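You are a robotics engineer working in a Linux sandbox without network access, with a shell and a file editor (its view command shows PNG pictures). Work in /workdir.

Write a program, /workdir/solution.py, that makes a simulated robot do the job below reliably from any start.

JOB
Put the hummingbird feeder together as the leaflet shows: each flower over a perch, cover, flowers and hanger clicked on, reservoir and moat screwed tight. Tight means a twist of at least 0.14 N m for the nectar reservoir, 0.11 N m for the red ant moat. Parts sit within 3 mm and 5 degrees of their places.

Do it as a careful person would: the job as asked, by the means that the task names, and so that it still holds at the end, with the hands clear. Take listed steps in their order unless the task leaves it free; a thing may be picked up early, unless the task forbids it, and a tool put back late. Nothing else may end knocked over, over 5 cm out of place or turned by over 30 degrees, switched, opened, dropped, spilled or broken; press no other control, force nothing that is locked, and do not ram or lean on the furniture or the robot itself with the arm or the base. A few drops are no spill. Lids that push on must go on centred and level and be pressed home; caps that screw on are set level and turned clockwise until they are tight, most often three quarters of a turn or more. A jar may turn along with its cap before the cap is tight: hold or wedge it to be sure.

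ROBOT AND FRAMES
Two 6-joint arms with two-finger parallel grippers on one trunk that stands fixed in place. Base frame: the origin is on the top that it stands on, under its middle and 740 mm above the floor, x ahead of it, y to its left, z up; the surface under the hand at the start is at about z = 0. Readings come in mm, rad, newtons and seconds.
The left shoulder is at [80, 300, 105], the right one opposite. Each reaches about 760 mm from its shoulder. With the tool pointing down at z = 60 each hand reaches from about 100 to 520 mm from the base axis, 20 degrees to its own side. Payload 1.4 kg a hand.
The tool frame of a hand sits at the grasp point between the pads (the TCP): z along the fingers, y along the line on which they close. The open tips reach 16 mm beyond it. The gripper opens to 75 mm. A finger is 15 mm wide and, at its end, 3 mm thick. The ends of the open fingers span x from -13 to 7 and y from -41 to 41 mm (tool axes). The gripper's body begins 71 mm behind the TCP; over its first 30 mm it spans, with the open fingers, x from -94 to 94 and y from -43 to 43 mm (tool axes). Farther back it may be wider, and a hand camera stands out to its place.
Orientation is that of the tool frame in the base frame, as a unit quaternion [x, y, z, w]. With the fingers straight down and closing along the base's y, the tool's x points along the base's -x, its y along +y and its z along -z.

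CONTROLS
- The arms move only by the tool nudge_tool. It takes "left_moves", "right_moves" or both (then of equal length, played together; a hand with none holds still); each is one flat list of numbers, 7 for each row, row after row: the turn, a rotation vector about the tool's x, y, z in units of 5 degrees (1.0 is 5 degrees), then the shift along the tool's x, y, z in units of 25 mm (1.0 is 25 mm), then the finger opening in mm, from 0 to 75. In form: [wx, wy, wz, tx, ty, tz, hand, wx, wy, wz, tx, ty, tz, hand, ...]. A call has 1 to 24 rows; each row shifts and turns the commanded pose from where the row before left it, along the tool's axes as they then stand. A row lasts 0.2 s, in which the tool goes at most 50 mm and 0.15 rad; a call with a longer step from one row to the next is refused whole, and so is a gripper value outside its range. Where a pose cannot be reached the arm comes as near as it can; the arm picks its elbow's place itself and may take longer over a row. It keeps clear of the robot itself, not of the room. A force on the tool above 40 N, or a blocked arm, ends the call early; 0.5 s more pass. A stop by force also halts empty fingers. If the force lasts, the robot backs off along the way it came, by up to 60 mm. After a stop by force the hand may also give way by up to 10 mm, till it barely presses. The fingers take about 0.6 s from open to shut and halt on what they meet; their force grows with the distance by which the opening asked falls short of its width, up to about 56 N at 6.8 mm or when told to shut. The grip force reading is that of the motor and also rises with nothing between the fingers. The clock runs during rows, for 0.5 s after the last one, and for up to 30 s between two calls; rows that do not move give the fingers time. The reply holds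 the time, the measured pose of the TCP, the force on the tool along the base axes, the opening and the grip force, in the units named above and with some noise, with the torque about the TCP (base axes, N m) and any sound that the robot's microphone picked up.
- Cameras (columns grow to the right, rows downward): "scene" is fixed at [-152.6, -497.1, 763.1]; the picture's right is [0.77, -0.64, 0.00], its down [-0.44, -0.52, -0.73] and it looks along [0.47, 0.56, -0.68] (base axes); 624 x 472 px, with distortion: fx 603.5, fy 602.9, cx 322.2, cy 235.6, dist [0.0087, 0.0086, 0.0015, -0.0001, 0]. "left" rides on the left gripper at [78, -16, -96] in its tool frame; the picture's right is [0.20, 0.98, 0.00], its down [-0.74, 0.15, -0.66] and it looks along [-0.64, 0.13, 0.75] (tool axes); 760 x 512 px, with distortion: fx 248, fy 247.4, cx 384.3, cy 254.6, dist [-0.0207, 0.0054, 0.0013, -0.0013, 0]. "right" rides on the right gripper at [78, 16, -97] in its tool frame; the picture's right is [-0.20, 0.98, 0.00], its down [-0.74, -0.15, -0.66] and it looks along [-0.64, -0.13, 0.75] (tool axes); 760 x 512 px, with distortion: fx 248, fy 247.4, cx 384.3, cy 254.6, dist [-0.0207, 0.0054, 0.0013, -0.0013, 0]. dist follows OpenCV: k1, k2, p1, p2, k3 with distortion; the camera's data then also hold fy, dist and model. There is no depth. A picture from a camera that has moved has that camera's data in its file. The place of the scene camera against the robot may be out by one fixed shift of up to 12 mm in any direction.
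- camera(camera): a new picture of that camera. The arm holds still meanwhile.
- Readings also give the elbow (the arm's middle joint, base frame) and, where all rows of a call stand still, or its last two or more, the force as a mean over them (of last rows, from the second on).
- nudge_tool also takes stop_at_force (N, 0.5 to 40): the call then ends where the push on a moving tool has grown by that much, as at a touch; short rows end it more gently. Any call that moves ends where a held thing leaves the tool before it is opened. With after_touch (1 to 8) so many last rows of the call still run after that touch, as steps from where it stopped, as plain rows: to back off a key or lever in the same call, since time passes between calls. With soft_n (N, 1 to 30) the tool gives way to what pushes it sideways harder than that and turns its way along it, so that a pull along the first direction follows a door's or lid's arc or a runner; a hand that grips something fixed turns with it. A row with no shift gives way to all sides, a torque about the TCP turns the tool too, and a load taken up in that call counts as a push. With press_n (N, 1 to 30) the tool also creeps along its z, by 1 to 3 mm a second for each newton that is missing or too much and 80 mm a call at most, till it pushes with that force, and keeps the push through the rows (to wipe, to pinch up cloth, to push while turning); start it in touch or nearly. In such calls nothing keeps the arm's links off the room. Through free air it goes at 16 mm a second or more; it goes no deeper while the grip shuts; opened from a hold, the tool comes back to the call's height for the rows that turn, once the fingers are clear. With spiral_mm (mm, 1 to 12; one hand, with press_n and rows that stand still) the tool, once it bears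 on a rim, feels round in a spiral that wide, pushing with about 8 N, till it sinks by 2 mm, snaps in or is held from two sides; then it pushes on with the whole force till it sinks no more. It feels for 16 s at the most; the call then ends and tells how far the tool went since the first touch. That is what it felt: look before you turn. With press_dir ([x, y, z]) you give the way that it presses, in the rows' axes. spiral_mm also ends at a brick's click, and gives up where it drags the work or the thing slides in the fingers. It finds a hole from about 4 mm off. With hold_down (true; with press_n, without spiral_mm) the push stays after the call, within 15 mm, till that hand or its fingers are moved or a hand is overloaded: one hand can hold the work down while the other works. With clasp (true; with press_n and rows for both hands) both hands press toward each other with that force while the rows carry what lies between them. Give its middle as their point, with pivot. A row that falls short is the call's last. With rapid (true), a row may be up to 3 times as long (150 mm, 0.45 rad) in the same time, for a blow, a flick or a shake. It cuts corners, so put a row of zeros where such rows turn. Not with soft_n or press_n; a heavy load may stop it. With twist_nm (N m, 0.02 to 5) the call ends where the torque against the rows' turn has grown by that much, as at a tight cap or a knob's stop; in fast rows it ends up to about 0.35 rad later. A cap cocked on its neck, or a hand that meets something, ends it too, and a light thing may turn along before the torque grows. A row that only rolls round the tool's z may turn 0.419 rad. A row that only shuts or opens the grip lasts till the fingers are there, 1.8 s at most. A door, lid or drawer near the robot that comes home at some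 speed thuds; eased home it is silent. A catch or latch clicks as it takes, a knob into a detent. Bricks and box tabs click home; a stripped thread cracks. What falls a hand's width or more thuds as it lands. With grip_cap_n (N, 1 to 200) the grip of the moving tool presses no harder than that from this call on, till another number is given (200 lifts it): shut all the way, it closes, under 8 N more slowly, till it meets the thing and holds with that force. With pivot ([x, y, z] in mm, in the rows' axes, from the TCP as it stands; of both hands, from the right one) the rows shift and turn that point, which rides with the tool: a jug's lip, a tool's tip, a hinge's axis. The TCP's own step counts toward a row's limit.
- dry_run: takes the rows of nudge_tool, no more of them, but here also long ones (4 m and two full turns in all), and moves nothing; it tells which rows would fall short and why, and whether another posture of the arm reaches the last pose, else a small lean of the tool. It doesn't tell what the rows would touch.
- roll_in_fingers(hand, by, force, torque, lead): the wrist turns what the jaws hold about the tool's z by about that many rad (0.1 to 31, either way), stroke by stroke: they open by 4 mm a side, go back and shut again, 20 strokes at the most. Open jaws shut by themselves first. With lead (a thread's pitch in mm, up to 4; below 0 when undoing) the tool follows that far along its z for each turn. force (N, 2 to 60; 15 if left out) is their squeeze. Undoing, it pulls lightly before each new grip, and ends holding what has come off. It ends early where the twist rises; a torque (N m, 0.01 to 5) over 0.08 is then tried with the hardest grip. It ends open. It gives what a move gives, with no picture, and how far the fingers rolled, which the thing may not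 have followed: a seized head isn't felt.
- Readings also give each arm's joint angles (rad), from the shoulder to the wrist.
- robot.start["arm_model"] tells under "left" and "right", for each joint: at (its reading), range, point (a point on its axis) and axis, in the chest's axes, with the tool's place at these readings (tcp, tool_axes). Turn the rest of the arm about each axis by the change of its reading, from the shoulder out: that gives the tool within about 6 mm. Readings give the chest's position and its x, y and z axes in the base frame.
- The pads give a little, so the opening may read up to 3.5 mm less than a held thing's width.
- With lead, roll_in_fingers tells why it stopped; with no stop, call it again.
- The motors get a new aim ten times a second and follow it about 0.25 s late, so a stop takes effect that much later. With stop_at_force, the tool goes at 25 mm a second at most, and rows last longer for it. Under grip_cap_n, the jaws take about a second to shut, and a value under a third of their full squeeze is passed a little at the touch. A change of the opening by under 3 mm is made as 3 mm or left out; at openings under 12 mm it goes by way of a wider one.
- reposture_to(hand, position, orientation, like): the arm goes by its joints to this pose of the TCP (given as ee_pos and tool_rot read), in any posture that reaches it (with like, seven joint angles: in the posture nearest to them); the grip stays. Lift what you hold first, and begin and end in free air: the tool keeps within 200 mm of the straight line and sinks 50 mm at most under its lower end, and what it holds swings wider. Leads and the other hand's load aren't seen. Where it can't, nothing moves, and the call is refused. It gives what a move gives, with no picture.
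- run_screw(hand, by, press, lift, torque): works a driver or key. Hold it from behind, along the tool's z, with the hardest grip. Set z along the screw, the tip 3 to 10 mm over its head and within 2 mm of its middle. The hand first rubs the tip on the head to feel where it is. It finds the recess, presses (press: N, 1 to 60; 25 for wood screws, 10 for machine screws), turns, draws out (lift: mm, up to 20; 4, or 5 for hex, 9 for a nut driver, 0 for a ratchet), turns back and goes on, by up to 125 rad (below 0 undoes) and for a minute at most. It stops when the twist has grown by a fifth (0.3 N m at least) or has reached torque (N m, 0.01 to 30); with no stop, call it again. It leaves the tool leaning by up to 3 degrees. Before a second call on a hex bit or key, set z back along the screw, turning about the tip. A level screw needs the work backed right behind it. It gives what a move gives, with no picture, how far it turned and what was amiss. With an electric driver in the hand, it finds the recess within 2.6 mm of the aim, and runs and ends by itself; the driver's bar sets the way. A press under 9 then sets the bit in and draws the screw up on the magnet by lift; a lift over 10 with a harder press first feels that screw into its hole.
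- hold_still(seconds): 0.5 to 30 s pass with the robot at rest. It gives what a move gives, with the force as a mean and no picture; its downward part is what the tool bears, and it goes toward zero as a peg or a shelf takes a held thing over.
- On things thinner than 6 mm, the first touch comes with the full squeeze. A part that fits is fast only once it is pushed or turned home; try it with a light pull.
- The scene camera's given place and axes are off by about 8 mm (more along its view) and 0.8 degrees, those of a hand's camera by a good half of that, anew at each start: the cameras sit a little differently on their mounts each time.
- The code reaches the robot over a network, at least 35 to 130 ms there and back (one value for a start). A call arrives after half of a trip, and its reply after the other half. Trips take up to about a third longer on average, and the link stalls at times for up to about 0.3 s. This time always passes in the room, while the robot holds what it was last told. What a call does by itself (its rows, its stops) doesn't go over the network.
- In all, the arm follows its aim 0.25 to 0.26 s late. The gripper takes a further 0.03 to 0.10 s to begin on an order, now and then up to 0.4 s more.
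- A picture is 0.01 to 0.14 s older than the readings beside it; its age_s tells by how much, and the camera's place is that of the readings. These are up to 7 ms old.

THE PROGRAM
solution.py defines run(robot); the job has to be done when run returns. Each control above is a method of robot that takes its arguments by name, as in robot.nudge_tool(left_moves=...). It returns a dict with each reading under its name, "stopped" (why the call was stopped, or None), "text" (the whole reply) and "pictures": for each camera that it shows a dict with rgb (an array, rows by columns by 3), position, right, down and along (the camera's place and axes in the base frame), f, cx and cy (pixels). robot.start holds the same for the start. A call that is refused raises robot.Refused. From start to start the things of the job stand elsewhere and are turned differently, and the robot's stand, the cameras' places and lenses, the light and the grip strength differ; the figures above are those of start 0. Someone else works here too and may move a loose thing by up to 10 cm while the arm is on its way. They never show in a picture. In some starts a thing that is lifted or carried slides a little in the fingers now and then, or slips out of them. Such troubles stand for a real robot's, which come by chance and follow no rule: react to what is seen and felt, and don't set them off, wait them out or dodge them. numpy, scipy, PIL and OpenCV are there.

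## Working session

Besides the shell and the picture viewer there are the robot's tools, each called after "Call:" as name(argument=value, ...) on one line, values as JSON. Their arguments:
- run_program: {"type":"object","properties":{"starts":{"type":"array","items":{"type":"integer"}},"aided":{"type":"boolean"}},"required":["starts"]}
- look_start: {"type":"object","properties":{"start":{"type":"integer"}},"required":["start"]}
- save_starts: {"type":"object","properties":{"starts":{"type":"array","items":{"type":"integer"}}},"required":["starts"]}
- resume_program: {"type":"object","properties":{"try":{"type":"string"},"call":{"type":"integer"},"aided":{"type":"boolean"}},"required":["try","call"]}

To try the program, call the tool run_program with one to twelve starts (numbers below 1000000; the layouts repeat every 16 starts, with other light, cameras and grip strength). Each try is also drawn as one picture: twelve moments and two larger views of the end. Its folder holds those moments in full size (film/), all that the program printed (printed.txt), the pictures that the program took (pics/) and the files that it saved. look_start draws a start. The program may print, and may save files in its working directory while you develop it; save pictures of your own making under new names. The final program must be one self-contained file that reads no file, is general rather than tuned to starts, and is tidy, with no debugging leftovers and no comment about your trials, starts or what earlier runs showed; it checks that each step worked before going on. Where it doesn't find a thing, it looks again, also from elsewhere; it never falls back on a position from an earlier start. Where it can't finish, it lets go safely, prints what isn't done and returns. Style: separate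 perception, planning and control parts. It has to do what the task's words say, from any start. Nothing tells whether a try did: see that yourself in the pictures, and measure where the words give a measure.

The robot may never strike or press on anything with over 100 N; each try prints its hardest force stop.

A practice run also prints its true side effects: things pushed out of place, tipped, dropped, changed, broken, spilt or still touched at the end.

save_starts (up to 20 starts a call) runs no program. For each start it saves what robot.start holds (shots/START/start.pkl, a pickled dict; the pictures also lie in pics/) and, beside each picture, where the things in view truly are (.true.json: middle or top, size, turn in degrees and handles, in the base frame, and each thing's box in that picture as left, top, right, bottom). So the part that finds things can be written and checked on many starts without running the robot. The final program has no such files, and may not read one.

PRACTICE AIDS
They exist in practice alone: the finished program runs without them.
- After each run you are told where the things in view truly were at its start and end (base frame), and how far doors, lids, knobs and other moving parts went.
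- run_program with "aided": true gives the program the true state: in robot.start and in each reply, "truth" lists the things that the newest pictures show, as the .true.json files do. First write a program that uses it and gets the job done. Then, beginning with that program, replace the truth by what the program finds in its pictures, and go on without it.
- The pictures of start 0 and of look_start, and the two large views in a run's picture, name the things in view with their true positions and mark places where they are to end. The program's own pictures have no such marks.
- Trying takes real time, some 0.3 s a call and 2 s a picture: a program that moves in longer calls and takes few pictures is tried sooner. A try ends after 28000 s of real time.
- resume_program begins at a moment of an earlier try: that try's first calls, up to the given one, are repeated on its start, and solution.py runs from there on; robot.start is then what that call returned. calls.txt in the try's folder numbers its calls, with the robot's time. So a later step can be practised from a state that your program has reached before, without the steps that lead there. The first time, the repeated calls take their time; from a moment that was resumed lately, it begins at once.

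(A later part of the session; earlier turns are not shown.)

```bash
cd /workdir; cat src/65_grasps.py
```

```text
# ======================================================================================
# Planning: grasps, regrasps and the work spot
# ======================================================================================

BEARINGS = np.arange(24) * 15 * DEG
FEEDER_RADIUS = 122


@dataclass(frozen=True, eq=False)
class Grip:
    """A way to hold a part: by a round stretch of it, from any bearing and at various pitches."""
    kind: Kind
    height: float        # where on the part's axis the pads close
    point: tuple         # the same point in the tool frame
    width: float
    opening: float
    force: float
    pitches: tuple       # degrees between the tool and the part's axis
    rolls: tuple = (0,)  # degrees about the tool's z
    cost: float = 0
    slant: float = 0     # how far the hand draws back for each millimetre that it lifts
    lean: float = 0      # for a stretch that is round about another axis: degrees between the two

    @cached_property
    def grasps(self):
        """Tool poses in the part's frame, by bearing and attitude."""
        pitch, roll = lattice(self.pitches, self.rolls).T * DEG
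        return (raised(spin(self.lean * DEG, X), self.height) @ tool_down(BEARINGS[:, None], pitch) @ spin(roll)
                @ shift(-np.array(self.point)))

    @lru_cache(maxsize=None)
    def penalties(self, side):
        """The cost of each grasp; infinite if the hand would touch the part elsewhere, or miss it."""
        def gaps(opening):
            hand = hand_spheres(side, round(opening))
            points = apply(self.grasps.reshape(-1, 4, 4), hand[:, :3])
            return self.kind.shape.gaps(points, hand[:, 3], 3).min(1).reshape(self.grasps.shape[:2])
        usable = (np.minimum(gaps(self.opening), gaps(self.width + 7)) > 1.2) & (gaps(self.width) < 0.5)
        return np.where(usable, self.cost, np.inf)

    def lifted(self, tools, lift):
        return raised(shift(-self.slant * lift * tools[..., :3, Z] * [1, 1, 0]) @ tools, lift)


def with_makeshifts(usual, *changes):
    """The usual grip on a part, and variants of it for a part that lies awkwardly."""
    return (usual, *[replace(usual, **{"cost": 1, **change}) for change in changes])


FROM_ABOVE = (-30, -20, -10, 0, 10, 20, 28, 36, 43, 49)
GRIPS = {grips[0].kind: grips for grips in (
    with_makeshifts(Grip(BASIN, 15.2, (0, 0, 8), 10, 32, 45, FROM_ABOVE)),
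    with_makeshifts(Grip(BAFFLE, 13.5, (0, 0, 8), 21, 40, 35, FROM_ABOVE)),
    with_makeshifts(Grip(COVER, 23, (0, 0, 8), 37.6, 58, 45, FROM_ABOVE)),
    with_makeshifts(Grip(PERCH, 13, (0, 0, 8), 15.6, 32, 30, FROM_ABOVE)),
    with_makeshifts(Grip(FLOWER, 18, (0, 0, 8), 26.7, 42, 40, FROM_ABOVE)),
    with_makeshifts(Grip(RESERVOIR, 92, (0, 0, 1), 58, 75, 25, (50, 58, 66, 74, 82, 90, 105, 120, 135)),
                    dict(pitches=(-60, -75, -90, -105, -120)),
                    dict(pitches=(-90, 66, 90, 120), height=62, point=(0, 0, 5)),
                    dict(pitches=(-90, 66, 90, 120), height=110, point=(0, 0, 5)),
                    dict(pitches=(-115, -90, 90, 115, 140), height=6.5, point=(1, 0, 11), width=27.7, opening=48,
                         force=50, cost=3)),
    with_makeshifts(Grip(MOAT, 13, (0, 0, 7), 49, 68, 25, FROM_ABOVE)),
    with_makeshifts(Grip(HANGER, 12.5, (0, 0, 10), 16.8, 34, 25, (60, 68, 76, 84, 92, 104)),
                    dict(pitches=(-68, -92, -104, 104, 116), height=13, point=(3, 0, 13)),
                    dict(pitches=(-56, -68, -80), point=(-6, 0, 11)),
                    dict(pitches=(-130, -115, -100, -85, 100, 115, 130, 140, 150), height=1.5, point=(-2, 0, 10),
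                         width=29, opening=46, cost=1.5),
                    dict(pitches=(90,), rolls=(-90, 90), height=31, point=(0, 0, 14.5), width=62, opening=75,
                         cost=2.5)))}


def far_grip(kind, height, cost=2, **changes):
    """A grip with the fingertips and a hand that is nearly flat."""
    usual = dict(point=(4.5, 0, 14), pitches=(50, 53, 56, 59, 62, 65), rolls=(-34, -18, 0, 18, 34), slant=0.7)
    return replace(GRIPS[kind][0], height=height, cost=cost, **{**usual, **changes})


# Further grips for a part that lies far away.
FAR_GRIPS = (
    far_grip(BAFFLE, 14.5), far_grip(COVER, 25.5), far_grip(PERCH, 16),
    far_grip(FLOWER, 18, 1, point=(3, 0, 12), rolls=(0,)), far_grip(FLOWER, 18.5),
    far_grip(FLOWER, 19.5, 3, point=(5.5, 0, 17.5)),
    far_grip(MOAT, 20, 1, point=(3, 0, 12), rolls=(0,)), far_grip(MOAT, 35, width=7.7, opening=24),
    far_grip(RESERVOIR, 75, point=(0, 0, 8), pitches=(25, 35, 45, 135, 145, 155), rolls=(-30, 0, 30)),
    *[far_grip(HANGER, 45.9, 3, point=(3, 13.9 * side, 14), width=4.5, opening=17, lean=lean, rolls=(0,),
               pitches=(20, 28, 36, 43, 50, 56)) for side in (-1, 1) for lean in (-90, 90)])
# The grips for screwing or pressing a part that stands on the feeder.
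TOP_GRIPS = {grip.kind: grip for grip in (
    *[GRIPS[kind][0] for kind in (BAFFLE, COVER, PERCH, FLOWER)],
    Grip(RESERVOIR, 108, (0, 0, 2), 58, 75, 22, (5, 10, 15, 20, 25, 30)),
    Grip(MOAT, 14, (0, 0, 6), 49, 75, 22, (20, 24, 28, 32, 36, 42)),
    Grip(HANGER, 16, (0, 0, 10), 16.8, 38, 35, (20, 24, 28, 32, 36, 42)))}


def equivalents(pose, period):
    """The pose with all the turns about its own z that look the same."""
    return pose[..., None, :, :] @ spin(BEARINGS[::max(1, round(period / BEARINGS[1]))])


def nearest_equivalent(pose, like, period):
    turn = heading(inverse(pose) @ like)
    return pose @ spin(np.round(turn / period) * period if period else turn)


def resting(kind, pose):
    """The pose, moved up or down until the part touches the table."""
    return raised(pose, -apply(pose, kind.shape.vertices)[:, Z].min())


def is_loose(body):
    """Whether it is a part that lies about and may be put elsewhere."""
    return body.kind in PARTS and body.kind is not BASIN and not body.parent


def table_gaps(side, tools, opening):
    """By how much the hand at each pose stays above the table, beyond a margin."""
    hand = hand_spheres(side, round(opening))
    return (tools[..., Z, :] @ np.c_[hand[:, :3], np.ones(len(hand))].T - 1.12 * hand[:, 3] - 1.4).min(-1)


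def off_table(side, tools, opening):
    """The tool poses, raised by a few millimetres where the hand would touch the table."""
    return raised(tools, (0.01 - table_gaps(side, tools, opening)).clip(0, 7))


class Bench:
    """Rates tool poses for one arm; lower is better, and infinite is impossible."""
    BLOCKED = 7

    def __init__(self, world, side, body, fixed=()):
        self.room = Room(world, side, without=[body, *world.carried_by(body)], other_parked=True)
        self.loose = np.array([is_loose(thing) and thing not in fixed for thing in self.room.things], bool)

    def costs(self, tools, grip, lift, allowed=True, collisions=True):
        """Cost of having the open hand at each pose and `lift` above it."""
        result, opening = np.full(tools.shape[:-2], np.inf), grip.opening
        usable = allowed & (tools[..., Z, Z] < 0.1)
        usable[usable] = table_gaps(self.room.side, tools[usable], opening) > 0
        q, spare = self.room.reach(np.stack([tools[usable], grip.lifted(tools[usable], lift)]))
        reached = spare.min(0) > 0
        usable[usable], q, spare = reached, q[:, reached], spare.min(0)[reached]
        tilts = np.arccos(-tools[usable][:, Z, Z].clip(-1, 1))
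        costs = 0.8 * ramp(-spare, -0.3, 0) ** 2 + 0.6 * tilts ** 2 + 2 * tools[usable][:, Z, Y] ** 2
        costs += 0.5 * ramp(-q[0, :, ELBOW], -1, -0.6)
        if collisions and len(costs):
            low, high = (self.room.clearance(angles, opening) for angles in q)
            gaps, robot = np.minimum(low.things, high.things), np.minimum(low.robot, high.robot)
            blocked = np.where(self.loose, self.BLOCKED, np.inf)
            costs += np.where(gaps > 2, 1.2 * ramp(-gaps, -14, -2) ** 2, blocked).sum(1)
            costs += np.where(robot > 2, ramp(-robot, -25, -2) ** 2, np.inf) + high.overhang / 20
        result[usable] = costs
        return result

    def blockers(self, tool, grip, lift):
        q = self.room.reach(np.stack([tool, grip.lifted(tool, lift)]))[0]
        gaps = self.room.clearance(q, grip.opening).things.min(0)
        return [thing for thing, gap in zip(self.room.things, gaps) if gap <= 2]


def is_clear(world, side, body, tool, opening):
    """Whether the hand can be at a tool pose without touching anything but the part."""
    room = Room(world, side, without=[body, *world.carried_by(body)], other_parked=True)
    q, spare = room.reach(tool[None])
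    return spare[0] > -room.JOINT_MARGIN and room.clearance(q, opening).things.min(initial=ROOMY) > 0.3


def crowding(world, body, pose, margin):
    """The things on the table that would be too near to a part at that pose."""
    points = apply(pose, body.kind.shape.samples(5))
    return [thing for thing in world.bodies if thing is not body and not thing.parent and thing is not world.feeder
            and thing.kind.shape.gaps(apply(inverse(thing.world), points), 0, margin).min() < margin]


def free_table(world, body, keep_clear):
    """A function that tells how far places on the table are from all that a part has to keep clear of."""
    cell, origin = 5, np.array([-100, -700])
    places = lattice(np.arange(170), np.arange(281)) * cell + origin
    free = world.floor.beyond(places) < 15
    bases = [(arm.base.world[:3, 3], 105) for arm in world.arms.values()]
    for centre, radius in [(np.zeros(3), 125), *bases, *keep_clear]:
        free &= norm(places - centre[:2]) > radius - 15
    free = np.pad(free.reshape(170, 281)[1:-1, 1:-1], 1)

    def cells(points):
        return tuple(np.moveaxis(np.round((points[..., :2] - origin) / cell).astype(int).clip(0, [169, 280]), -1, 0))
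    for thing in world.bodies:
        if thing is not body and not isinstance(thing.parent, ArmModel):
            free[cells(apply(thing.world, thing.kind.shape.samples(4)))] = False
    distances = cell * cv2.distanceTransform(np.uint8(free), cv2.DIST_L2, 5)
    return lambda points: distances[cells(points)]


def free_poses(world, body, keep_clear, count):
    """Poses in which a part can be laid down, at up to so many spots that lie well apart."""
    kind, spots = body.kind, lattice(np.arange(90, 540, 20), np.arange(-560, 561, 20))
    rests = np.array([spin(yaw) @ rest for rest in kind.rests
                      for yaw in np.arange(0, max(kind.period_at(rest), 1e-3), 30 * DEG)])
    outlines = apply(rests, kind.shape.samples(kind.shape.radius // 4))[..., :2]
    gaps = free_table(world, body, keep_clear)(spots[:, None, None] + outlines).min(2).clip(max=ROOMY)
    reaches = np.array([norm(spots - arm.base.world[:2, 3]) for arm in world.arms.values()])
    values = (np.where(gaps > 16, gaps / ROOMY, 0).mean(1) - ramp(reaches.min(0), 330, 520)
              - ramp(-reaches.min(0), -200, -120) - 0.5 * ramp(reaches.max(0), 450, 600))
    values[gaps.max(1) <= 16], poses = -np.inf, []
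    while len(poses) < count and np.isfinite(values.max()):
        best = values.argmax()
        poses.append(shift(spots[best]) @ rests[gaps[best] > 16])
        values[norm(spots - spots[best]) < 55] = -np.inf
    return np.concatenate(poses + [rests[:0]])


@dataclass
class Goals:
    """Where a part is to go."""
    poses: np.ndarray
    costs: np.ndarray = 0.0
    lift: float = 35               # the height from which it is lowered there
    steepness: float = np.pi       # the most that the tool may lean there
    keep_clear: tuple = ()         # circles (centre, radius) in which it is not put down on the way


@dataclass
class Move:
    """A tool pose at which to take a part or to let it go."""
    side: str
    tool: np.ndarray
    grip: Grip
    lift: float = 35
    cost: float = 0
    blockers: tuple = ()
    goal: int = None

    @property
    def hover(self):
        return self.grip.lifted(self.tool, self.lift)


class Router:
    """Finds the hands, grasps and stopovers on the table by which a part gets to one of its goals."""
    STOPOVER = 1.6

    def __init__(self, world, body, goals, fixed=()):
        self.world, self.body, self.goals, self.grips = world, body, goals, GRIPS[body.kind]
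        if not body.parent and not within_reach(body.middle, 520):
            self.grips += tuple(grip for grip in FAR_GRIPS if grip.kind is body.kind)
        self.benches = {side: Bench(world, side, body, fixed) for side in SIDES}
        self.crowds = [crowding(world, body, pose, 8) for pose in goals.poses]
        self.goal_costs = goals.costs + np.array([
            sum(Bench.BLOCKED if is_loose(thing) and thing not in fixed else np.inf for thing in crowd)
            for crowd in self.crowds])
        self.checked = set()

    def grasp_costs(self, poses, lift, steepness=np.pi, collisions=True):
        """Costs by pose, hand, bearing and attitude, the attitudes of all grips in a row."""
        def costs(side, grip):
            tools, penalties = poses[:, None, None] @ grip.grasps, grip.penalties(side)
            allowed = (penalties < np.inf) & (tools[..., Z, Z] <= -np.cos(steepness))
            return self.benches[side].costs(tools, grip, lift, allowed, collisions) + penalties
        return np.stack([np.concatenate([costs(side, grip) for grip in self.grips], -1) for side in SIDES], 1)

    def pooled(self, costs):
        """Gives each grasp the least cost of those that hold the part in a way that looks the same."""
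        step = max(1, round(self.body.kind.period / BEARINGS[1]))
        turns = costs.reshape(*costs.shape[:-2], len(BEARINGS) // step, step, costs.shape[-1])
        return np.repeat(turns.min(-3, keepdims=True), turns.shape[-3], -3).reshape(costs.shape)

    @cached_property
    def finishing(self):
        """Costs by goal, hand, bearing and attitude of setting the part in its place."""
        costs = self.grasp_costs(self.goals.poses, self.goals.lift, self.goals.steepness)
        return self.pooled(costs) + self.goal_costs[:, None, None, None]

    @cached_property
    def stopovers(self):
        return free_poses(self.world, self.body, self.goals.keep_clear, 14)

    @cached_property
    def handling(self):
        """Costs of the grasps at the stopovers. Collisions are looked into only where it matters."""
        return self.pooled(self.grasp_costs(self.stopovers, Move.lift, collisions=False))

    def onward(self):
        """For each stopover, the cost of getting on from there."""
        holding = self.finishing.min(0)
        for _ in range(3):
            lying = (self.handling + holding).min((1, 2, 3)) + self.STOPOVER
            holding = np.minimum(holding, (self.handling + lying[:, None, None, None]).min(0))
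        return lying

    def best_stopover(self, arrival, limit):
        """The stopover with the least cost of arriving (a function) and getting on, if that is under a limit."""
        while limit > self.STOPOVER + 0.6 and len(self.stopovers):
            totals = arrival() + self.onward()
            best = totals.argmin()
            if totals[best] >= limit:
                break
            if best in self.checked:
                return best, totals[best]
            self.checked.add(best)
            self.handling[best] = self.pooled(self.grasp_costs(self.stopovers[best][None], Move.lift))[0]
        return None, limit

    def pick(self, shunned=()):
        """The move with which to take the part where it lies, or None. Shunned moves didn't work."""
        pose, sides, usual = self.body.world, list(SIDES), self.grips[0]
        grips = [grip for grip in self.grips for _ in grip.grasps[0]]
        tools = pose @ np.concatenate([grip.grasps for grip in self.grips], 1)
        tips = apply(pose, usual.height * UP)[Z] + usual.point[Z] - 16
        lift = np.clip(apply(pose, self.body.kind.shape.vertices)[:, Z].max() + 18 - tips, 32, 60)
        taking = self.grasp_costs(pose[None], lift)[0]
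        for move in shunned:
            differences = (tools - move.tool)[..., :3, :]
            similar = (norm(norm(differences[..., :3])) < 0.6) & (norm(differences[..., 3]) < 30)
            taking[sides.index(move.side)] += 1.5 * similar
        direct = taking + self.finishing
        stopover, cost = self.best_stopover(lambda: (taking + self.handling).min((1, 2, 3)), direct.min())
        if not np.isfinite(cost):
            return None
        totals = direct if stopover is None else (taking + self.handling[stopover])[None]
        _, hand, bearing, attitude = np.unravel_index(totals.argmin(), totals.shape)
        side, tool, grip = sides[hand], tools[bearing, attitude], grips[attitude]
        blockers = self.benches[side].blockers(tool, grip, lift)
        if stopover is None:
            blockers += self.finish(side, inverse(pose) @ tool, grip).blockers
        return Move(side, tool, grip, lift, cost, blockers)

    def holding(self, poses, side, grasp, grip):
        """Tool poses that hold the part at each of the poses, in all the turns that look the same."""
        return off_table(side, equivalents(poses, self.body.kind.period) @ grasp, grip.opening)

    def finish(self, side, grasp, grip):
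        """The best way to set the part on a goal with the grasp that it has."""
        bench, tools, lift = self.benches[side], self.holding(self.goals.poses, side, grasp, grip), self.goals.lift
        costs = bench.costs(tools, grip, lift, tools[..., Z, Z] <= -np.cos(self.goals.steepness + 4 * DEG))
        costs += self.goal_costs[:, None]
        best = np.unravel_index(costs.argmin(), costs.shape)
        blockers = bench.blockers(tools[best], grip, lift) + self.crowds[best[0]] if costs[best] < np.inf else []
        return Move(side, tools[best], grip, lift, costs[best], blockers, best[0])

    def place(self):
        """Where to bring the part that is in a hand: to a goal, or else to a stopover. None if nowhere."""
        side, grasp, grip = self.body.parent.side, inverse(self.body.pose), self.body.grip
        direct = self.finish(side, grasp, grip)
        if not direct.blockers and direct.cost < self.STOPOVER + 2:
            return direct
        tools = self.holding(self.stopovers, side, grasp, grip)
        costs = self.benches[side].costs(tools, grip, Move.lift)
        costs[costs > Bench.BLOCKED] = np.inf
        limit = np.inf if direct.blockers else direct.cost
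        stopover, cost = self.best_stopover(lambda: costs.min(1), limit)
        if stopover is None and limit < np.inf:
            return direct
        if not np.isfinite(costs).any():
            return None
        stopover = costs.min(1).argmin() if stopover is None else stopover
        return Move(side, tools[stopover, costs[stopover].argmin()], grip, cost=cost)


def top_grasp_costs(world, kind, poses, body=None):
    """Tool poses for screwing or pressing a part at poses on the feeder, and their costs, for each hand."""
    grip, result = TOP_GRIPS[kind], {}
    for side in SIDES:
        tools = poses[..., None, None, :, :] @ grip.grasps
        bench = Bench(world, side, body or world.of_kind(kind)[0], fixed=world.bodies)
        allowed = (grip.penalties(side) == 0) & (tools[..., Z, Z] < -np.cos(43 * DEG))
        result[side] = tools, bench.costs(tools, grip, 6, allowed)
    return result


def press_costs(world, kind, poses):
    """For each pose, the cost of the best grasp for pressing a part home there."""
    return np.min([costs.min((-2, -1)) for _, costs in top_grasp_costs(world, kind, poses).values()], 0)


def plan_press(world, body):
    """The hand and the tool pose with which to press a part home, or None."""
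    options = [(costs.min(), side, tools[np.unravel_index(costs.argmin(), costs.shape)])
               for side, (tools, costs) in top_grasp_costs(world, body.kind, body.world, body).items()]
    cost, side, tool = min(options, key=lambda option: option[0])
    return Move(side, tool, TOP_GRIPS[body.kind]) if np.isfinite(cost) else None


def plan_stroke(world, body):
    """The hand and the tool pose from which a part can be turned farthest clockwise (or None), and how far."""
    best, most = (None, 0), -np.inf
    for side, (tools, costs) in top_grasp_costs(world, body.kind, body.world, body).items():
        for first, pitch in np.argwhere(costs < 3):
            run = costs[(first - np.arange(10)) % len(BEARINGS), pitch]
            count = int(np.cumprod(run < 3).sum())
            value = count - 1 - 3 * run[:count].mean()
            if count > 2 and value > most:
                best, most = (Move(side, tools[first, pitch], TOP_GRIPS[body.kind]), (count - 1) * BEARINGS[1]), value
    return best


def choose_site(world, basin):
    """A pose for the basin where both arms work well and few things have to be put aside."""
    places = lattice(np.arange(225, 380, 5), np.arange(-130, 131, 5), [12])
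    costs = ((places[:, X] - 285) / 45) ** 2 + (places[:, Y] / 65) ** 2
    for body in world.bodies:
        if body.root is not basin:
            gaps = body.kind.shape.gaps(apply(inverse(body.world), places), 0, 200)
            if body.kind in PARTS:
                costs += 0.7 * ramp(-gaps, -110, -100) + 0.4 * ramp(-gaps, -145, -110)
            else:
                costs += (ramp(-gaps, -FEEDER_RADIUS - (60 if body.kind is LEAFLET else 35), -FEEDER_RADIUS) * 4) ** 2
    return shift(places[costs.argmin(), :2]) @ spin(QUARTER / 2)
```

```bash
cd /workdir; cat src/60_room.py; cat src/45_search.py
```

```text
# ======================================================================================
# Planning: clearance, paths and viewpoints
# ======================================================================================

ROOMY = 40.0  # a gap this wide is as good as any
JOINT_REACH = np.array([400, 400, 330, 240, 190, 100])  # how far the hand moves for a radian of each joint
PARKED = backward(shift([205, 0, 185]) @ tool_down(0, 15 * DEG))


def other_side(side):
    return "right" if side == "left" else "left"


class Cluster:
    """Spheres that stand still, as an obstacle."""

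    def __init__(self, spheres):
        self.centres, self.radii = spheres[:, :3], spheres[:, 3]
        self.low, self.high = (self.centres - spheres[:, 3:]).min(0), (self.centres + spheres[:, 3:]).max(0)

    def gaps(self, points, radii, limit):
        radii = np.broadcast_to(radii, points.shape[:-1])
        result = np.full(radii.shape, float(limit))
        near = norm(points - np.clip(points, self.low, self.high)) < radii + limit
        result[near] = (cdist(points[near], self.centres) - self.radii).min(1) - radii[near]
        return result


@dataclass
class Clearance:
    """Gaps between an arm and its surroundings, one row for each posture."""
    things: np.ndarray
    robot: np.ndarray
    table: np.ndarray
    overhang: np.ndarray  # how far the arm stands out of the space that is known to have no walls

    @property
    def least(self):
        return np.c_[self.things, self.robot, self.table].min(1)


class Room:
    """What one arm can reach and what it has to keep clear of."""
    ROBOT_MARGIN, JOINT_MARGIN = 12, 1.5 * DEG

    def __init__(self, world, side, without=(), other_parked=False):
        self.side, self.arm, self.floor = side, world.arms[side], world.floor
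        self.base, carried = self.arm.base.world, world.carried_by(self.arm)
        self.things = [body for body in world.bodies if body not in carried and body not in without]
        self.load = np.zeros((0, 4))
        for body in carried:
            if body not in without:
                points = body.kind.shape.samples(max(4, body.kind.shape.radius // 7))
                self.load = np.r_[self.load, np.c_[apply(inverse(self.arm.world) @ body.world, points),
                                                   np.ones(len(points))]]
        other = world.arms[other_side(side)]
        self.clusters = [Cluster(POLE_SPHERES), Cluster(other.spheres(PARKED if other_parked else None, fingers=True))]
        errors = self.arm.errors(self.arm.angles)
        self.low, self.high = JOINT_LOW + errors.clip(min=0), JOINT_HIGH + errors.clip(max=0)
        self.low[ELBOW] = STRAIGHTEST + errors[ELBOW]

    def reach(self, tools):
        """Joint angles for tool poses, and by how much they stay within their ranges (below 0: not at all)."""
        q = backward(inverse(self.base) @ tools)
        return q, np.nan_to_num(np.minimum(q - self.low, self.high - q).min(-1) - self.JOINT_MARGIN, nan=-1)

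    def clearance(self, q, opening):
        frames = self.base @ link_frames(q)
        links, link_radii = link_spheres(frames)
        hand = np.r_[hand_spheres(self.side, round(opening)), self.load]
        centres = np.concatenate([links[:, BASE_SPHERES:], apply(frames[:, 6], hand[:, :3])], 1)
        radii = np.r_[link_radii[BASE_SPHERES:], hand[:, 3]]
        bottoms = centres[..., Z] - radii
        things = np.full((len(q), len(self.things)), ROOMY)
        for column, body in enumerate(self.things):
            shape, middle = body.kind.shape, body.middle
            rows, spheres = np.nonzero(abs(centres[..., X] - middle[X]) < radii + shape.radius + ROOMY)
            near = norm(centres[rows, spheres] - middle) < radii[spheres] + shape.radius + ROOMY
            rows, spheres = rows[near], spheres[near]
            gaps = shape.gaps(apply(inverse(body.world), centres[rows, spheres]), radii[spheres], ROOMY)
            np.minimum.at(things[:, column], rows, gaps)
        robot = [cluster.gaps(centres, radii, ROOMY + self.ROBOT_MARGIN).min(1) for cluster in self.clusters]
        outer = np.unique(np.r_[np.arange(0, len(hand), 7), np.flatnonzero(hand[:, 3] > 8)]) - len(hand)
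        robot.append((norm(centres[:, outer, None] - links[:, None, :UPPER_SPHERES]) - radii[outer, None]
                      - link_radii[:UPPER_SPHERES]).min((1, 2)))
        robot = (np.min(robot, 0) - self.ROBOT_MARGIN).clip(max=ROOMY)
        bulky = radii > 8
        overhang = (self.floor.beyond(centres[:, bulky]) + radii[bulky]).max(1).clip(0)
        return Clearance(things, robot, bottoms.min(1), overhang)


def densified(start, end, step):
    return np.linspace(start, end, int(norm((end - start) * JOINT_REACH) / step) + 2)


def waypoints(room, start, goal, random):
    """Postures that a path may pass: above and behind both ends, and at random between them."""
    ends = room.base @ forward(np.array([start, goal]))
    escapes = [shift(distance * direction / norm(direction)) @ tool for tool in ends for distance in (30, 65, 110)
               for direction in (UP, 0.2 * UP - tool[:3, Z], 1.2 * UP - tool[:3, Z])]
    count = 70
    blends = start + random.uniform(-0.1, 1.1, (count, 1)) * (goal - start)
    lifted = shift(random.normal(0, 35, (count, 3)) + random.uniform(30, 170, (count, 1)) * UP) @ forward(blends)
    drawn_in = (spin(blends[:, 0]) @ shift(random.uniform([160, 0, 110], [360, 0, 320], (count, 3)))
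                @ tool_down(0, random.uniform(0, 1, count)))
    q = backward(np.concatenate([inverse(room.base) @ escapes, lifted, drawn_in]))
    q[-count:, 4:] = blends[:, 4:] * random.uniform(0, 1, (count, 2))
    return np.clip(q[np.isfinite(q).all(1)], room.low + room.JOINT_MARGIN, room.high - room.JOINT_MARGIN)


def find_path(room, goal, opening, random):
    """A path of joint angles to the goal and the gap all along it, or None. Loads are carried low."""
    def judge(q):
        clearance = room.clearance(q, opening)
        crowding = 0.5 * (ROOMY / clearance.least.clip(1, ROOMY) - 1) ** 2
        height = ramp(clearance.table, 55, 250) * (len(room.load) > 0)
        return clearance.least, 1 + crowding + (clearance.overhang / 15) ** 2 + 2 * height
    nodes = np.r_[[room.arm.angles, goal], waypoints(room, room.arm.angles, goal, random)]
    gaps, rates = judge(nodes)
    if gaps[1] < -1:
        return None
    narrowest = min(5, gaps[:2].min() - 2)
    usable = (gaps > max(narrowest, 5)) | (np.arange(len(nodes)) < 2)
    nodes, rates = nodes[usable], np.r_[1, 1, rates[usable][2:]]
    costs = 25 + cdist(nodes * JOINT_REACH, nodes * JOINT_REACH) * np.minimum(rates, rates[:, None])
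    checked, best, least = {}, None, np.inf
    for _ in range(120):
        totals, previous = dijkstra(costs, indices=0, return_predecessors=True)
        if totals[1] >= 0.85 * least:
            break
        legs, node = [], 1
        while node:
            legs.insert(0, (previous[node], node))
            node = previous[node]
        for a, b in legs:
            if (a, b) not in checked:
                q = densified(nodes[a], nodes[b], 7)
                gaps, rates = judge(q)
                checked[a, b], checked[b, a] = (q, gaps), (q[::-1], gaps[::-1])
                length = norm((nodes[b] - nodes[a]) * JOINT_REACH)
                costs[a, b] = costs[b, a] = 25 + length * rates.mean() if gaps.min() >= narrowest else np.inf
        total = sum(costs[leg] for leg in legs)
        if total < least:
            best, least = legs, total
    if best is None:
        return None
    return tuple(np.concatenate([checked[leg][part][k > 0:] for k, leg in enumerate(best)]) for part in (0, 1))


def way_out(room, tool, opening, distance):
    """The pose to which the open hand best draws back from a tool pose in a straight line."""
    shares, options = np.linspace(0, 1, 9), []
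    for up, back, flat in ((1, 0, 0), (1, 0.6, 0), (0.5, 1, 0), (0, 1, 0), (-0.25, 1, 0), (0, 1, 1)):
        direction = up * UP - back * tool[:3, Z] * [1, 1, 1 - flat] + 1e-6
        tools = shift(np.outer(shares, distance * direction / norm(direction))) @ tool
        q, spare = room.reach(tools)
        count = max(1, int(np.cumprod(spare > -room.JOINT_MARGIN / 2).sum()))
        clearance = room.clearance(np.nan_to_num(q[:count]), opening)
        gaps = clearance.least
        options.append((3 * min(gaps.min() - gaps[0], 0) + min(gaps[-1], 20) + count + 2 * up
                        - clearance.overhang[-1] / 4, tools[count - 1]))
    return max(options, key=lambda option: option[0])[1]


def viewpoints(world, side, points, weights, distances, subjects=(), shunned=()):
    """Postures from which the hand's camera sees the weighted points well, best first.

    The subjects are the things that the points belong to; shunned are camera places that didn't help.
    """
    room, mount, random, count = Room(world, side), world.cameras[side].pose, world.random, 2500
    weights = weights / weights.sum()
    aims = points[random.choice(len(points), count, p=weights)]
    outward = np.arctan2(*(aims - room.base[:3, 3])[:, 1::-1].T)
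    turns = tool_down(outward + random.uniform(-1.8, 1.8, count), random.uniform(-0.5, 1.4, count))
    rays = random.uniform([-0.7, -0.75, 1], [0.7, -0.3, 1], (count, 3))
    offsets = rays / norm(rays)[:, None] * random.uniform(*distances, (count, 1))
    tools = shift(aims - (turns @ mount @ shift(offsets))[:, :3, 3]) @ turns
    q, spare = room.reach(tools)
    usable = np.flatnonzero((spare > 0.05) & (tools[:, Z, 3] > 70))[:600]
    q, cameras = q[usable], tools[usable] @ mount
    clearance, local = room.clearance(q, room.arm.width), apply(inverse(cameras), points)
    slopes = local[..., :2] / local[..., 2:].clip(1)
    framed = (abs(slopes[..., X]) < 1.25) & (abs(slopes[..., Y] + 0.52) < 0.4)
    steep = ramp((cameras[:, None, Z, 3] - points[:, Z] / 2) / norm(local), 0, 0.5)
    worth = weights * framed * steep * (distances[0] / norm(local)).clip(max=1) ** 0.7
    costs = (clearance.overhang / 60 + 0.02 * norm(q - room.arm.angles) + 1 - ramp(clearance.least, 20, ROOMY)
             + sum(0.4 * ramp(-norm(cameras[:, :3, 3] - eye), -110, 0) for eye in shunned))
    values = np.where(clearance.least > 20, worth.sum(1) - costs, -np.inf)
    best = [index for index in np.argsort(-values)[:24] if np.isfinite(values[index])]
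    other = world.arms[other_side(side)]
    spheres = np.r_[POLE_SPHERES, other.spheres()]
    solids = [(body.kind.shape, body.world) for body in world.bodies if body not in subjects]
    solids.append((hand_shapes(other.side, round(max(other.width, 1), 1))[0], other.world))
    for index in best:
        to_camera = inverse(cameras[index])
        depths = np.minimum(first_hits(slopes[index], [(shape, to_camera @ pose) for shape, pose in solids])[0],
                            sphere_depths(slopes[index], apply(to_camera, spheres[:, :3]), spheres[:, 3]))
        values[index] = worth[index] @ (depths > local[index, :, Z] - 3) - costs[index]
    return [(values[index], q[index]) for index in sorted(best, key=lambda index: -values[index])[:3]]
# ======================================================================================
# Perception: finding things by colour and silhouette
# ======================================================================================

ROBOT = -2
# The leaflet's red drawings: place across and up its face, and half their width and height.
DRAWINGS = np.array([(152, 220, 32, 24), (50, 208, 33, 18), (-51, 230, 28, 24), (-152, 216, 26, 16),
                     (152, 120, 28, 16), (50, 121, 20, 12), (-50, 138, 12, 11), (102, 37, 22, 14), (-102, 48, 25, 25)])


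def ramp(values, low, high):
    return np.clip((values - low) / (high - low), 0, 1)


def within_reach(points, reach=800):
    bases = np.array([nominal_base(side)[:2, 3] for side in SIDES])
    return (norm(points[..., None, :2] - bases).min(-1) < reach) & (points[..., X] > -200)


def colour_evidence(picture, camera):
    """For each colour, how much each pixel looks like it, judged against the table's grey."""
    logs = np.log(cv2.GaussianBlur(picture.rgb, (0, 0), 0.6).clip(0) + 10)
    tints = np.dstack([logs[..., 0] - logs[..., 1], logs[..., 2] - logs[..., 1], logs.max(2)])
    coarse = tints[4::8, 4::8]
    rays = picture.rays(lattice(*map(np.arange, coarse.shape[:2]))[:, ::-1] * 8 + 4) @ camera[:3, :3].T
    on_table = within_reach(camera[:3, 3] + rays * (camera[Z, 3] / np.maximum(-rays[:, Z:], 1e-3)), 520)
    grey = (norm(coarse[..., :2]) < 0.3) & (on_table.reshape(coarse.shape[:2]) | (on_table.sum() < 100))
    grey &= coarse[..., 2] > np.percentile(coarse[grey, 2], 70) - 0.7
    typical = np.median(coarse[grey], axis=0)
    weights = (grey * np.exp(-((coarse - typical) ** 2 @ [50, 50, 6]))).astype(np.float32)
    blur = (0, 0), picture.focal[0] ** -1 * 2500
    local = (cv2.GaussianBlur((coarse - typical) * weights[..., None], *blur)
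             / (cv2.GaussianBlur(weights, *blur)[..., None] + 0.02))
    red, blue, light = np.moveaxis(tints - typical - cv2.resize(local, tuple(picture.size)), 2, 0)
    magenta = red + blue
    evidence = {RED: ramp(red, 0.45, 0.85) * ramp(blue + 0.5 * red, 0, 0.15),
                YELLOW: ramp(-blue - 2 * red, 0.1, 0.35) * ramp(red, -0.2, -0.05) * ramp(-blue, 0.25, 0.5),
                GREEN: ramp(-magenta, 0.25, 0.55) * ramp(-red, 0.15, 0.3),
                WHITE: ramp(light, 0.08, 0.26) * ramp(-abs(magenta), -0.14, -0.07) * ramp(-abs(blue), -0.35, -0.2),
                BLACK: ramp(-light, 0.5, 1.0) * ramp(-abs(magenta), -0.45, -0.25) * ramp(-red, -0.45, -0.25),
                CREAM: ramp(light, -0.7, -0.2) * ramp(-abs(magenta), -0.2, -0.1)}
    evidence[PINK] = ramp(magenta, 0.06, 0.14) * ramp(light, -1.1, -0.7) * (1 - evidence[RED])
    evidence[TAN] = ramp(red - blue, 0.25, 0.45) * ramp(-blue - 0.6 * red, 0, 0.1) * ramp(red, 0.05, 0.12) \
        * (1 - evidence[YELLOW])
    return {colour: values.astype(np.float32) for colour, values in evidence.items()}


class View:
    """A picture, the place of its camera, and what is known to stand in front of it."""
    STEP = 3

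    def __init__(self, picture, camera, solids, spheres, evidence=None):
        self.picture, self.camera, self.from_world = picture, camera, inverse(camera)
        self.eye = camera[:3, 3]
        self.solids = [(shape, self.from_world @ pose) for shape, pose in solids]
        self.spheres = apply(self.from_world, spheres[:, :3]), spheres[:, 3]
        self.evidence = evidence or colour_evidence(picture, camera)

    def pixels(self, points):
        return self.picture.pixels(apply(self.from_world, points))

    def on_plane(self, pixels, height):
        rays = self.picture.rays(pixels) @ self.camera[:3, :3].T
        return self.eye + rays * ((self.eye[Z] - height) / np.maximum(-rays[..., Z:], 1e-3))

    @cached_property
    def layers(self):
        """Coarse pictures of the depth and the index of the solid that shows in each pixel."""
        valid = self.picture.valid[::self.STEP, ::self.STEP]
        slopes = self.picture.rays(lattice(*map(np.arange, valid.shape))[:, ::-1] * self.STEP)[:, :2]
        depths, owners = first_hits(slopes, self.solids)
        covered = (sphere_depths(slopes, *self.spheres) < depths) | ~valid.ravel()
        return np.where(covered, 0, depths).reshape(valid.shape), np.where(covered, ROBOT, owners).reshape(valid.shape)

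    def presence(self, index, kind):
        """Pixels in which the solid should show, and the share of them that has its colours."""
        shown = self.layers[1] == index
        matching = sum(self.evidence[colour][::self.STEP, ::self.STEP][shown] for colour in set(kind.colours))
        return shown.sum() * self.STEP ** 2, matching.sum() / max(shown.sum(), 1)

    def free_depths(self, ignored):
        """How far the camera sees in each pixel, if the ignored solids are not there."""
        depths = np.where(np.isin(self.layers[1], ignored), FAR, self.layers[0]).astype(np.float32)
        depths = cv2.erode(depths, np.ones((3, 3)))
        return np.repeat(np.repeat(depths, self.STEP, 0), self.STEP, 1)[:self.picture.size[1], :self.picture.size[0]]

    def unhidden(self, points, free_depths):
        local = apply(self.from_world, points)
        limits = cv2.remap(free_depths, self.picture.pixels(local).astype(np.float32), None, cv2.INTER_NEAREST)
        return ((local[..., Z] > 10) & (local[..., Z] < limits)).astype(np.float32)


@dataclass
class Sighting:
    kind: Kind
    pose: np.ndarray
    score: float
    fit: object = None

    @property
    def middle(self):
        return apply(self.pose, self.kind.shape.middle)

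    @property
    def rating(self):
        """Its score by colour and the fit of its edges, taken together."""
        return (self.score + self.fit.support[0] + self.fit.detail[0]) / 3


def silhouettes(kind, pose, eye, height, cell):
    """A template for each colour: the thing as seen from the eye, cast onto a level plane."""
    samples = kind.shape.samples(round(kind.shape.radius / 24, 1))
    points, middle = apply(pose, samples), apply(pose, kind.shape.middle)
    order = np.argsort(-norm(points - eye))
    cast = eye + (points - eye) * ((eye[Z] - height) / (eye[Z] - points[:, Z:]).clip(20))
    cells = np.round((cast - middle)[order, :2] / cell * 2).astype(int).clip(-80, 80)
    half = abs(cells).max(0) // 2 + 5
    labels = np.full(4 * half + 1, -1)
    labels[tuple((cells + 2 * half).T)] = kind.colour_at(samples)[order]
    masks = {colour: cv2.morphologyEx(np.float32(labels == colour), cv2.MORPH_CLOSE, np.ones((3, 3)))
             for colour in set(kind.colours)}
    return {colour: cv2.blur(mask, (2, 2))[::2, ::2] for colour, mask in masks.items()}


def overlap_scores(templates, evidence, visible):
    """How well the templates match the evidence at each place: 1 if fully, with a clear surround."""
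    def correlate(image, kernel):
        return cv2.filter2D(image, -1, kernel, borderType=cv2.BORDER_CONSTANT).clip(0)
    whole = sum(templates.values())
    near, wide = (cv2.dilate(np.float32(whole > 0.2), cv2.getStructuringElement(cv2.MORPH_ELLIPSE, (size, size)))
                  for size in (3, 9))
    coloured = sum(evidence.values()) * visible
    common = sum(correlate(evidence[colour] * visible, template) for colour, template in templates.items())
    expected, found = correlate(visible, whole ** 2), correlate(coloured ** 2, near)
    clutter = correlate(coloured + 0.4 * (1 - visible), wide - near) / (wide - near).sum()
    return 2 * common / (expected + found + 1e-3) * np.sqrt(ramp(expected / (whole ** 2).sum(), 0, 0.85)) - clutter


def patches(view, kind, free_depths):
    """Table places of the patches of colour that are large enough for a thing of that kind."""
    height = apply(kind.rests[0], kind.shape.middle)[Z]
    main = kind.colours[len(kind.colours) // 2]
    mask = np.uint8((view.evidence[main] > 0.4) & (free_depths > 0))
    if main in (BLACK, WHITE, PINK):
        mask = cv2.morphologyEx(mask, cv2.MORPH_OPEN, np.ones((3, 3)))
    places = view.on_plane(np.c_[columns, rows], height)
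    depths = apply(view.from_world, places)[:, Z]
    usable = within_reach(places) & (depths < free_depths[rows, columns])
    labels = cv2.connectedComponents(mask)[1][rows, columns][usable]
    areas = np.bincount(labels, (depths[usable] / view.picture.focal[0]) ** 2, 1) / kind.shape.radius ** 2
    found = [places[usable][labels == label] for label in np.flatnonzero((areas > 0.08) & (areas < 60))]
    return [patch for patch in found if len(patch) >= 12]


def match(view, kind, rest, patch, free_depths):
    """The poses in which a thing in that resting pose fits a patch of colour best."""
    height, cell = apply(rest, kind.shape.middle)[Z], kind.shape.radius / 13
    patch = view.on_plane(view.pixels(patch), height)
    centre = np.median(patch[:, :2], axis=0)
    low = np.maximum(patch[:, :2].min(0), centre - 60 * cell) - 20 * cell
    high = np.minimum(patch[:, :2].max(0), centre + 60 * cell) + 20 * cell
    xs, ys = np.arange(low[X], high[X], cell), np.arange(low[Y], high[Y], cell)
    grid = lattice(xs, ys, [height]).reshape(len(xs), len(ys), 3)
    visible, pixels = view.unhidden(grid, free_depths), view.pixels(grid)
    evidence = {colour: sample(view.evidence[colour], pixels) for colour in set(kind.colours)}
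    yaws = np.arange(0, max(kind.period_at(rest), 1e-3), 10 * DEG)
    scores = np.array([overlap_scores(silhouettes(kind, shift(centre) @ spin(yaw) @ rest, view.eye, height, cell),
                                      evidence, visible) for yaw in yaws])
    best, found = scores.max(0), []
    for i, j in np.argwhere((best > 0.45) & (best == cv2.dilate(best, np.ones((13, 13)))) & within_reach(grid)):
        first = scores[:, i, j].argmax()
        other_end = scores * (abs(wrap(yaws - yaws[first])) > 2)[:, None, None] * (norm(grid - grid[i, j]) < 5 * cell)
        for turn, row, column in ((first, i, j), np.unravel_index(other_end.argmax(), scores.shape)):
            if turn == first and (row, column) == (i, j) or other_end[turn, row, column] > best[i, j] - 0.1:
                found.append(Sighting(kind, shift([xs[row], ys[column]]) @ spin(yaws[turn]) @ rest,
                                      scores[turn, row, column]))
    return found


def find_things(view, kinds, ignored):
    """Sightings of things of these kinds on the table, best first. The ignored solids hide nothing."""
    free_depths = view.free_depths(ignored)
    sightings = [sighting for kind in kinds for patch in patches(view, kind, free_depths) for rest in kind.rests
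                 for sighting in match(view, kind, rest, patch, free_depths)]
    return sorted(sightings, key=lambda sighting: -sighting.score)


def same_place(a, b):
    """Whether two things would overlap so much that only one of them can be there."""
    radii = [min(thing.kind.shape.high[:2]) for thing in (a, b)]
    return LEAFLET not in (a.kind, b.kind) and norm((a.middle - b.middle)[:2]) < max(*radii, 0.75 * sum(radii))


def distinct(sightings):
    kept = []
    for sighting in sightings:
        if not any(same_place(sighting, other) for other in kept):
            kept.append(sighting)
    return kept


def find_leaflet(view, ignored):
    """The upright leaflet, by its pattern of red drawings on blank paper."""
    seen = np.float32(view.free_depths(ignored) > 0)
    reddish = cv2.GaussianBlur(view.evidence[RED] + view.evidence[PINK], (0, 0), 1) * seen
    blank = view.evidence[CREAM] * seen
    marks = DRAWINGS[:, None, :2] + DRAWINGS[:, None, 2:] * circle(4, 0.5)
    margins = DRAWINGS[:, None, :2] + (DRAWINGS[:, None, 2:] + 14) * circle(4)
    spots = np.insert(np.r_[marks, margins].reshape(-1, 2), 0, 0, axis=1)
    face = apply(LEAFLET.rests[0] @ spin(LEAFLET_LEAN, Y), spots)
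    places = lattice(np.arange(300, 900, 16), np.arange(-600, 600, 16), np.arange(-70, 71, 7) * DEG)
    for step in (4, 1, 0):
        scores = []
        for chunk in np.array_split(places, len(places) // 20000 + 1):
            pixels = view.picture.pixels(apply(view.from_world @ shift(chunk[:, :2]) @ spin(chunk[:, 2]), face))
            red, paper, shown = (sample(image, pixels).reshape(-1, 2, len(DRAWINGS), 4).mean(3)
                                 for image in (reddish, blank, seen))
            scores.append(((red[:, 0] - red[:, 1]) * (0.3 + 0.7 * paper[:, 1]) - 0.3 * shown[:, 0]).sum(1))
        best = places[np.argmax(np.concatenate(scores))]
        places = best + lattice(*[np.arange(-4, 5)] * 3) * [step, step, 0.4 * step * DEG]
    return Sighting(LEAFLET, shift(best[:2]) @ spin(best[2]) @ LEAFLET.rests[0], scores[0].max())


# Points on a spigot's outline: how far across the line of sight, how far along it, and how high on the cover.
SPIGOT_OUTLINE = np.r_[lattice([-3.7, 3.7], [0], [12.5, 15.5, 18.5]), [(-2.2, 2.5, 21), (0, 3.3, 21), (2.2, 2.5, 21)]]


def cover_turn(view, pose):
    """The turn of the cover that puts its spigots on edges, if one turn clearly does."""
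    turns, up = np.arange(-45, 45) * DEG, pose[:3, Z]
    feet = apply(pose @ spin(turns[:, None] + np.arange(4) * QUARTER), [SPIGOT_RADIUS, 0, 0]).reshape(-1, 1, 3)
    across = np.cross(up, feet - view.eye)
    across /= norm(across)[..., None]
    outward = SPIGOT_OUTLINE[:, [X]] * across + SPIGOT_OUTLINE[:, [Y]] * np.cross(across, up)
    points = feet + outward + SPIGOT_OUTLINE[:, [Z]] * up
    pixels = view.pixels(points).reshape(-1, 2)
    normals = view.pixels(points + 0.1 * outward).reshape(-1, 2) - pixels
    strengths = edge_strengths(view.picture, pixels, normals / (norm(normals)[:, None] + 1e-9),
                               np.zeros((len(pixels), 3)), 0)[1].mean(1).reshape(points.shape[:2])
    shown = view.unhidden(points + 0.6 * outward + 0.06 * (view.eye - points), view.free_depths([]))
    edges = shown * np.maximum(strengths - 1, 0) / (strengths + 4)
    scores = (np.minimum(edges[:, :3].mean(1), edges[:, 3:6].mean(1)) + edges.mean(1)).reshape(-1, 4).sum(1)
    best = scores.argmax()
    rivals = scores[abs(wrap(turns - turns[best], QUARTER)) > 12 * DEG]
    return turns[best] if scores[best] > 1.5 * rivals.max() + 0.25 else None


def colour_search(view, things, pivot, spread, free_depths, random):
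    """The motion about a pivot that lays things (kind, pose) best on their colours.

    The motion is drawn from twists with the given spread, in ever narrower rounds.
    """
    clouds = []
    for kind, pose in things:
        samples = kind.shape.samples(round(kind.shape.radius / 6, 1))
        samples = samples[random.permutation(len(samples))[:60]]
        clouds.append((apply(inverse(pivot) @ pose, samples), kind.colour_at(samples)))
    elite = np.zeros((1, 6))
    for narrowing in (1, 0.3, 0.1, 0.03):
        twists = elite[random.integers(len(elite), size=2500)] + random.normal(size=(2500, 6)) * spread * narrowing
        motions = shift(twists[:, 3:])
        motions[:, :3, :3] = Rotation.from_rotvec(twists[:, :3]).as_matrix()
        scores = -0.01 * norm(twists / (spread + 1e-9)) ** 2
        for cloud, colours in clouds:
            points = apply(pivot @ motions, cloud)
            pixels, shown = view.pixels(points), view.unhidden(points, free_depths)
            matching = sum(sample(view.evidence[colour], pixels) * (colours == colour) for colour in set(colours))
            scores += ((matching * shown).sum(1) + 4) / (shown.sum(1) + 8)
        order = np.argsort(-scores)
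        elite = twists[order[:25]]
    return pivot @ motions[order[0]] @ inverse(pivot)
```

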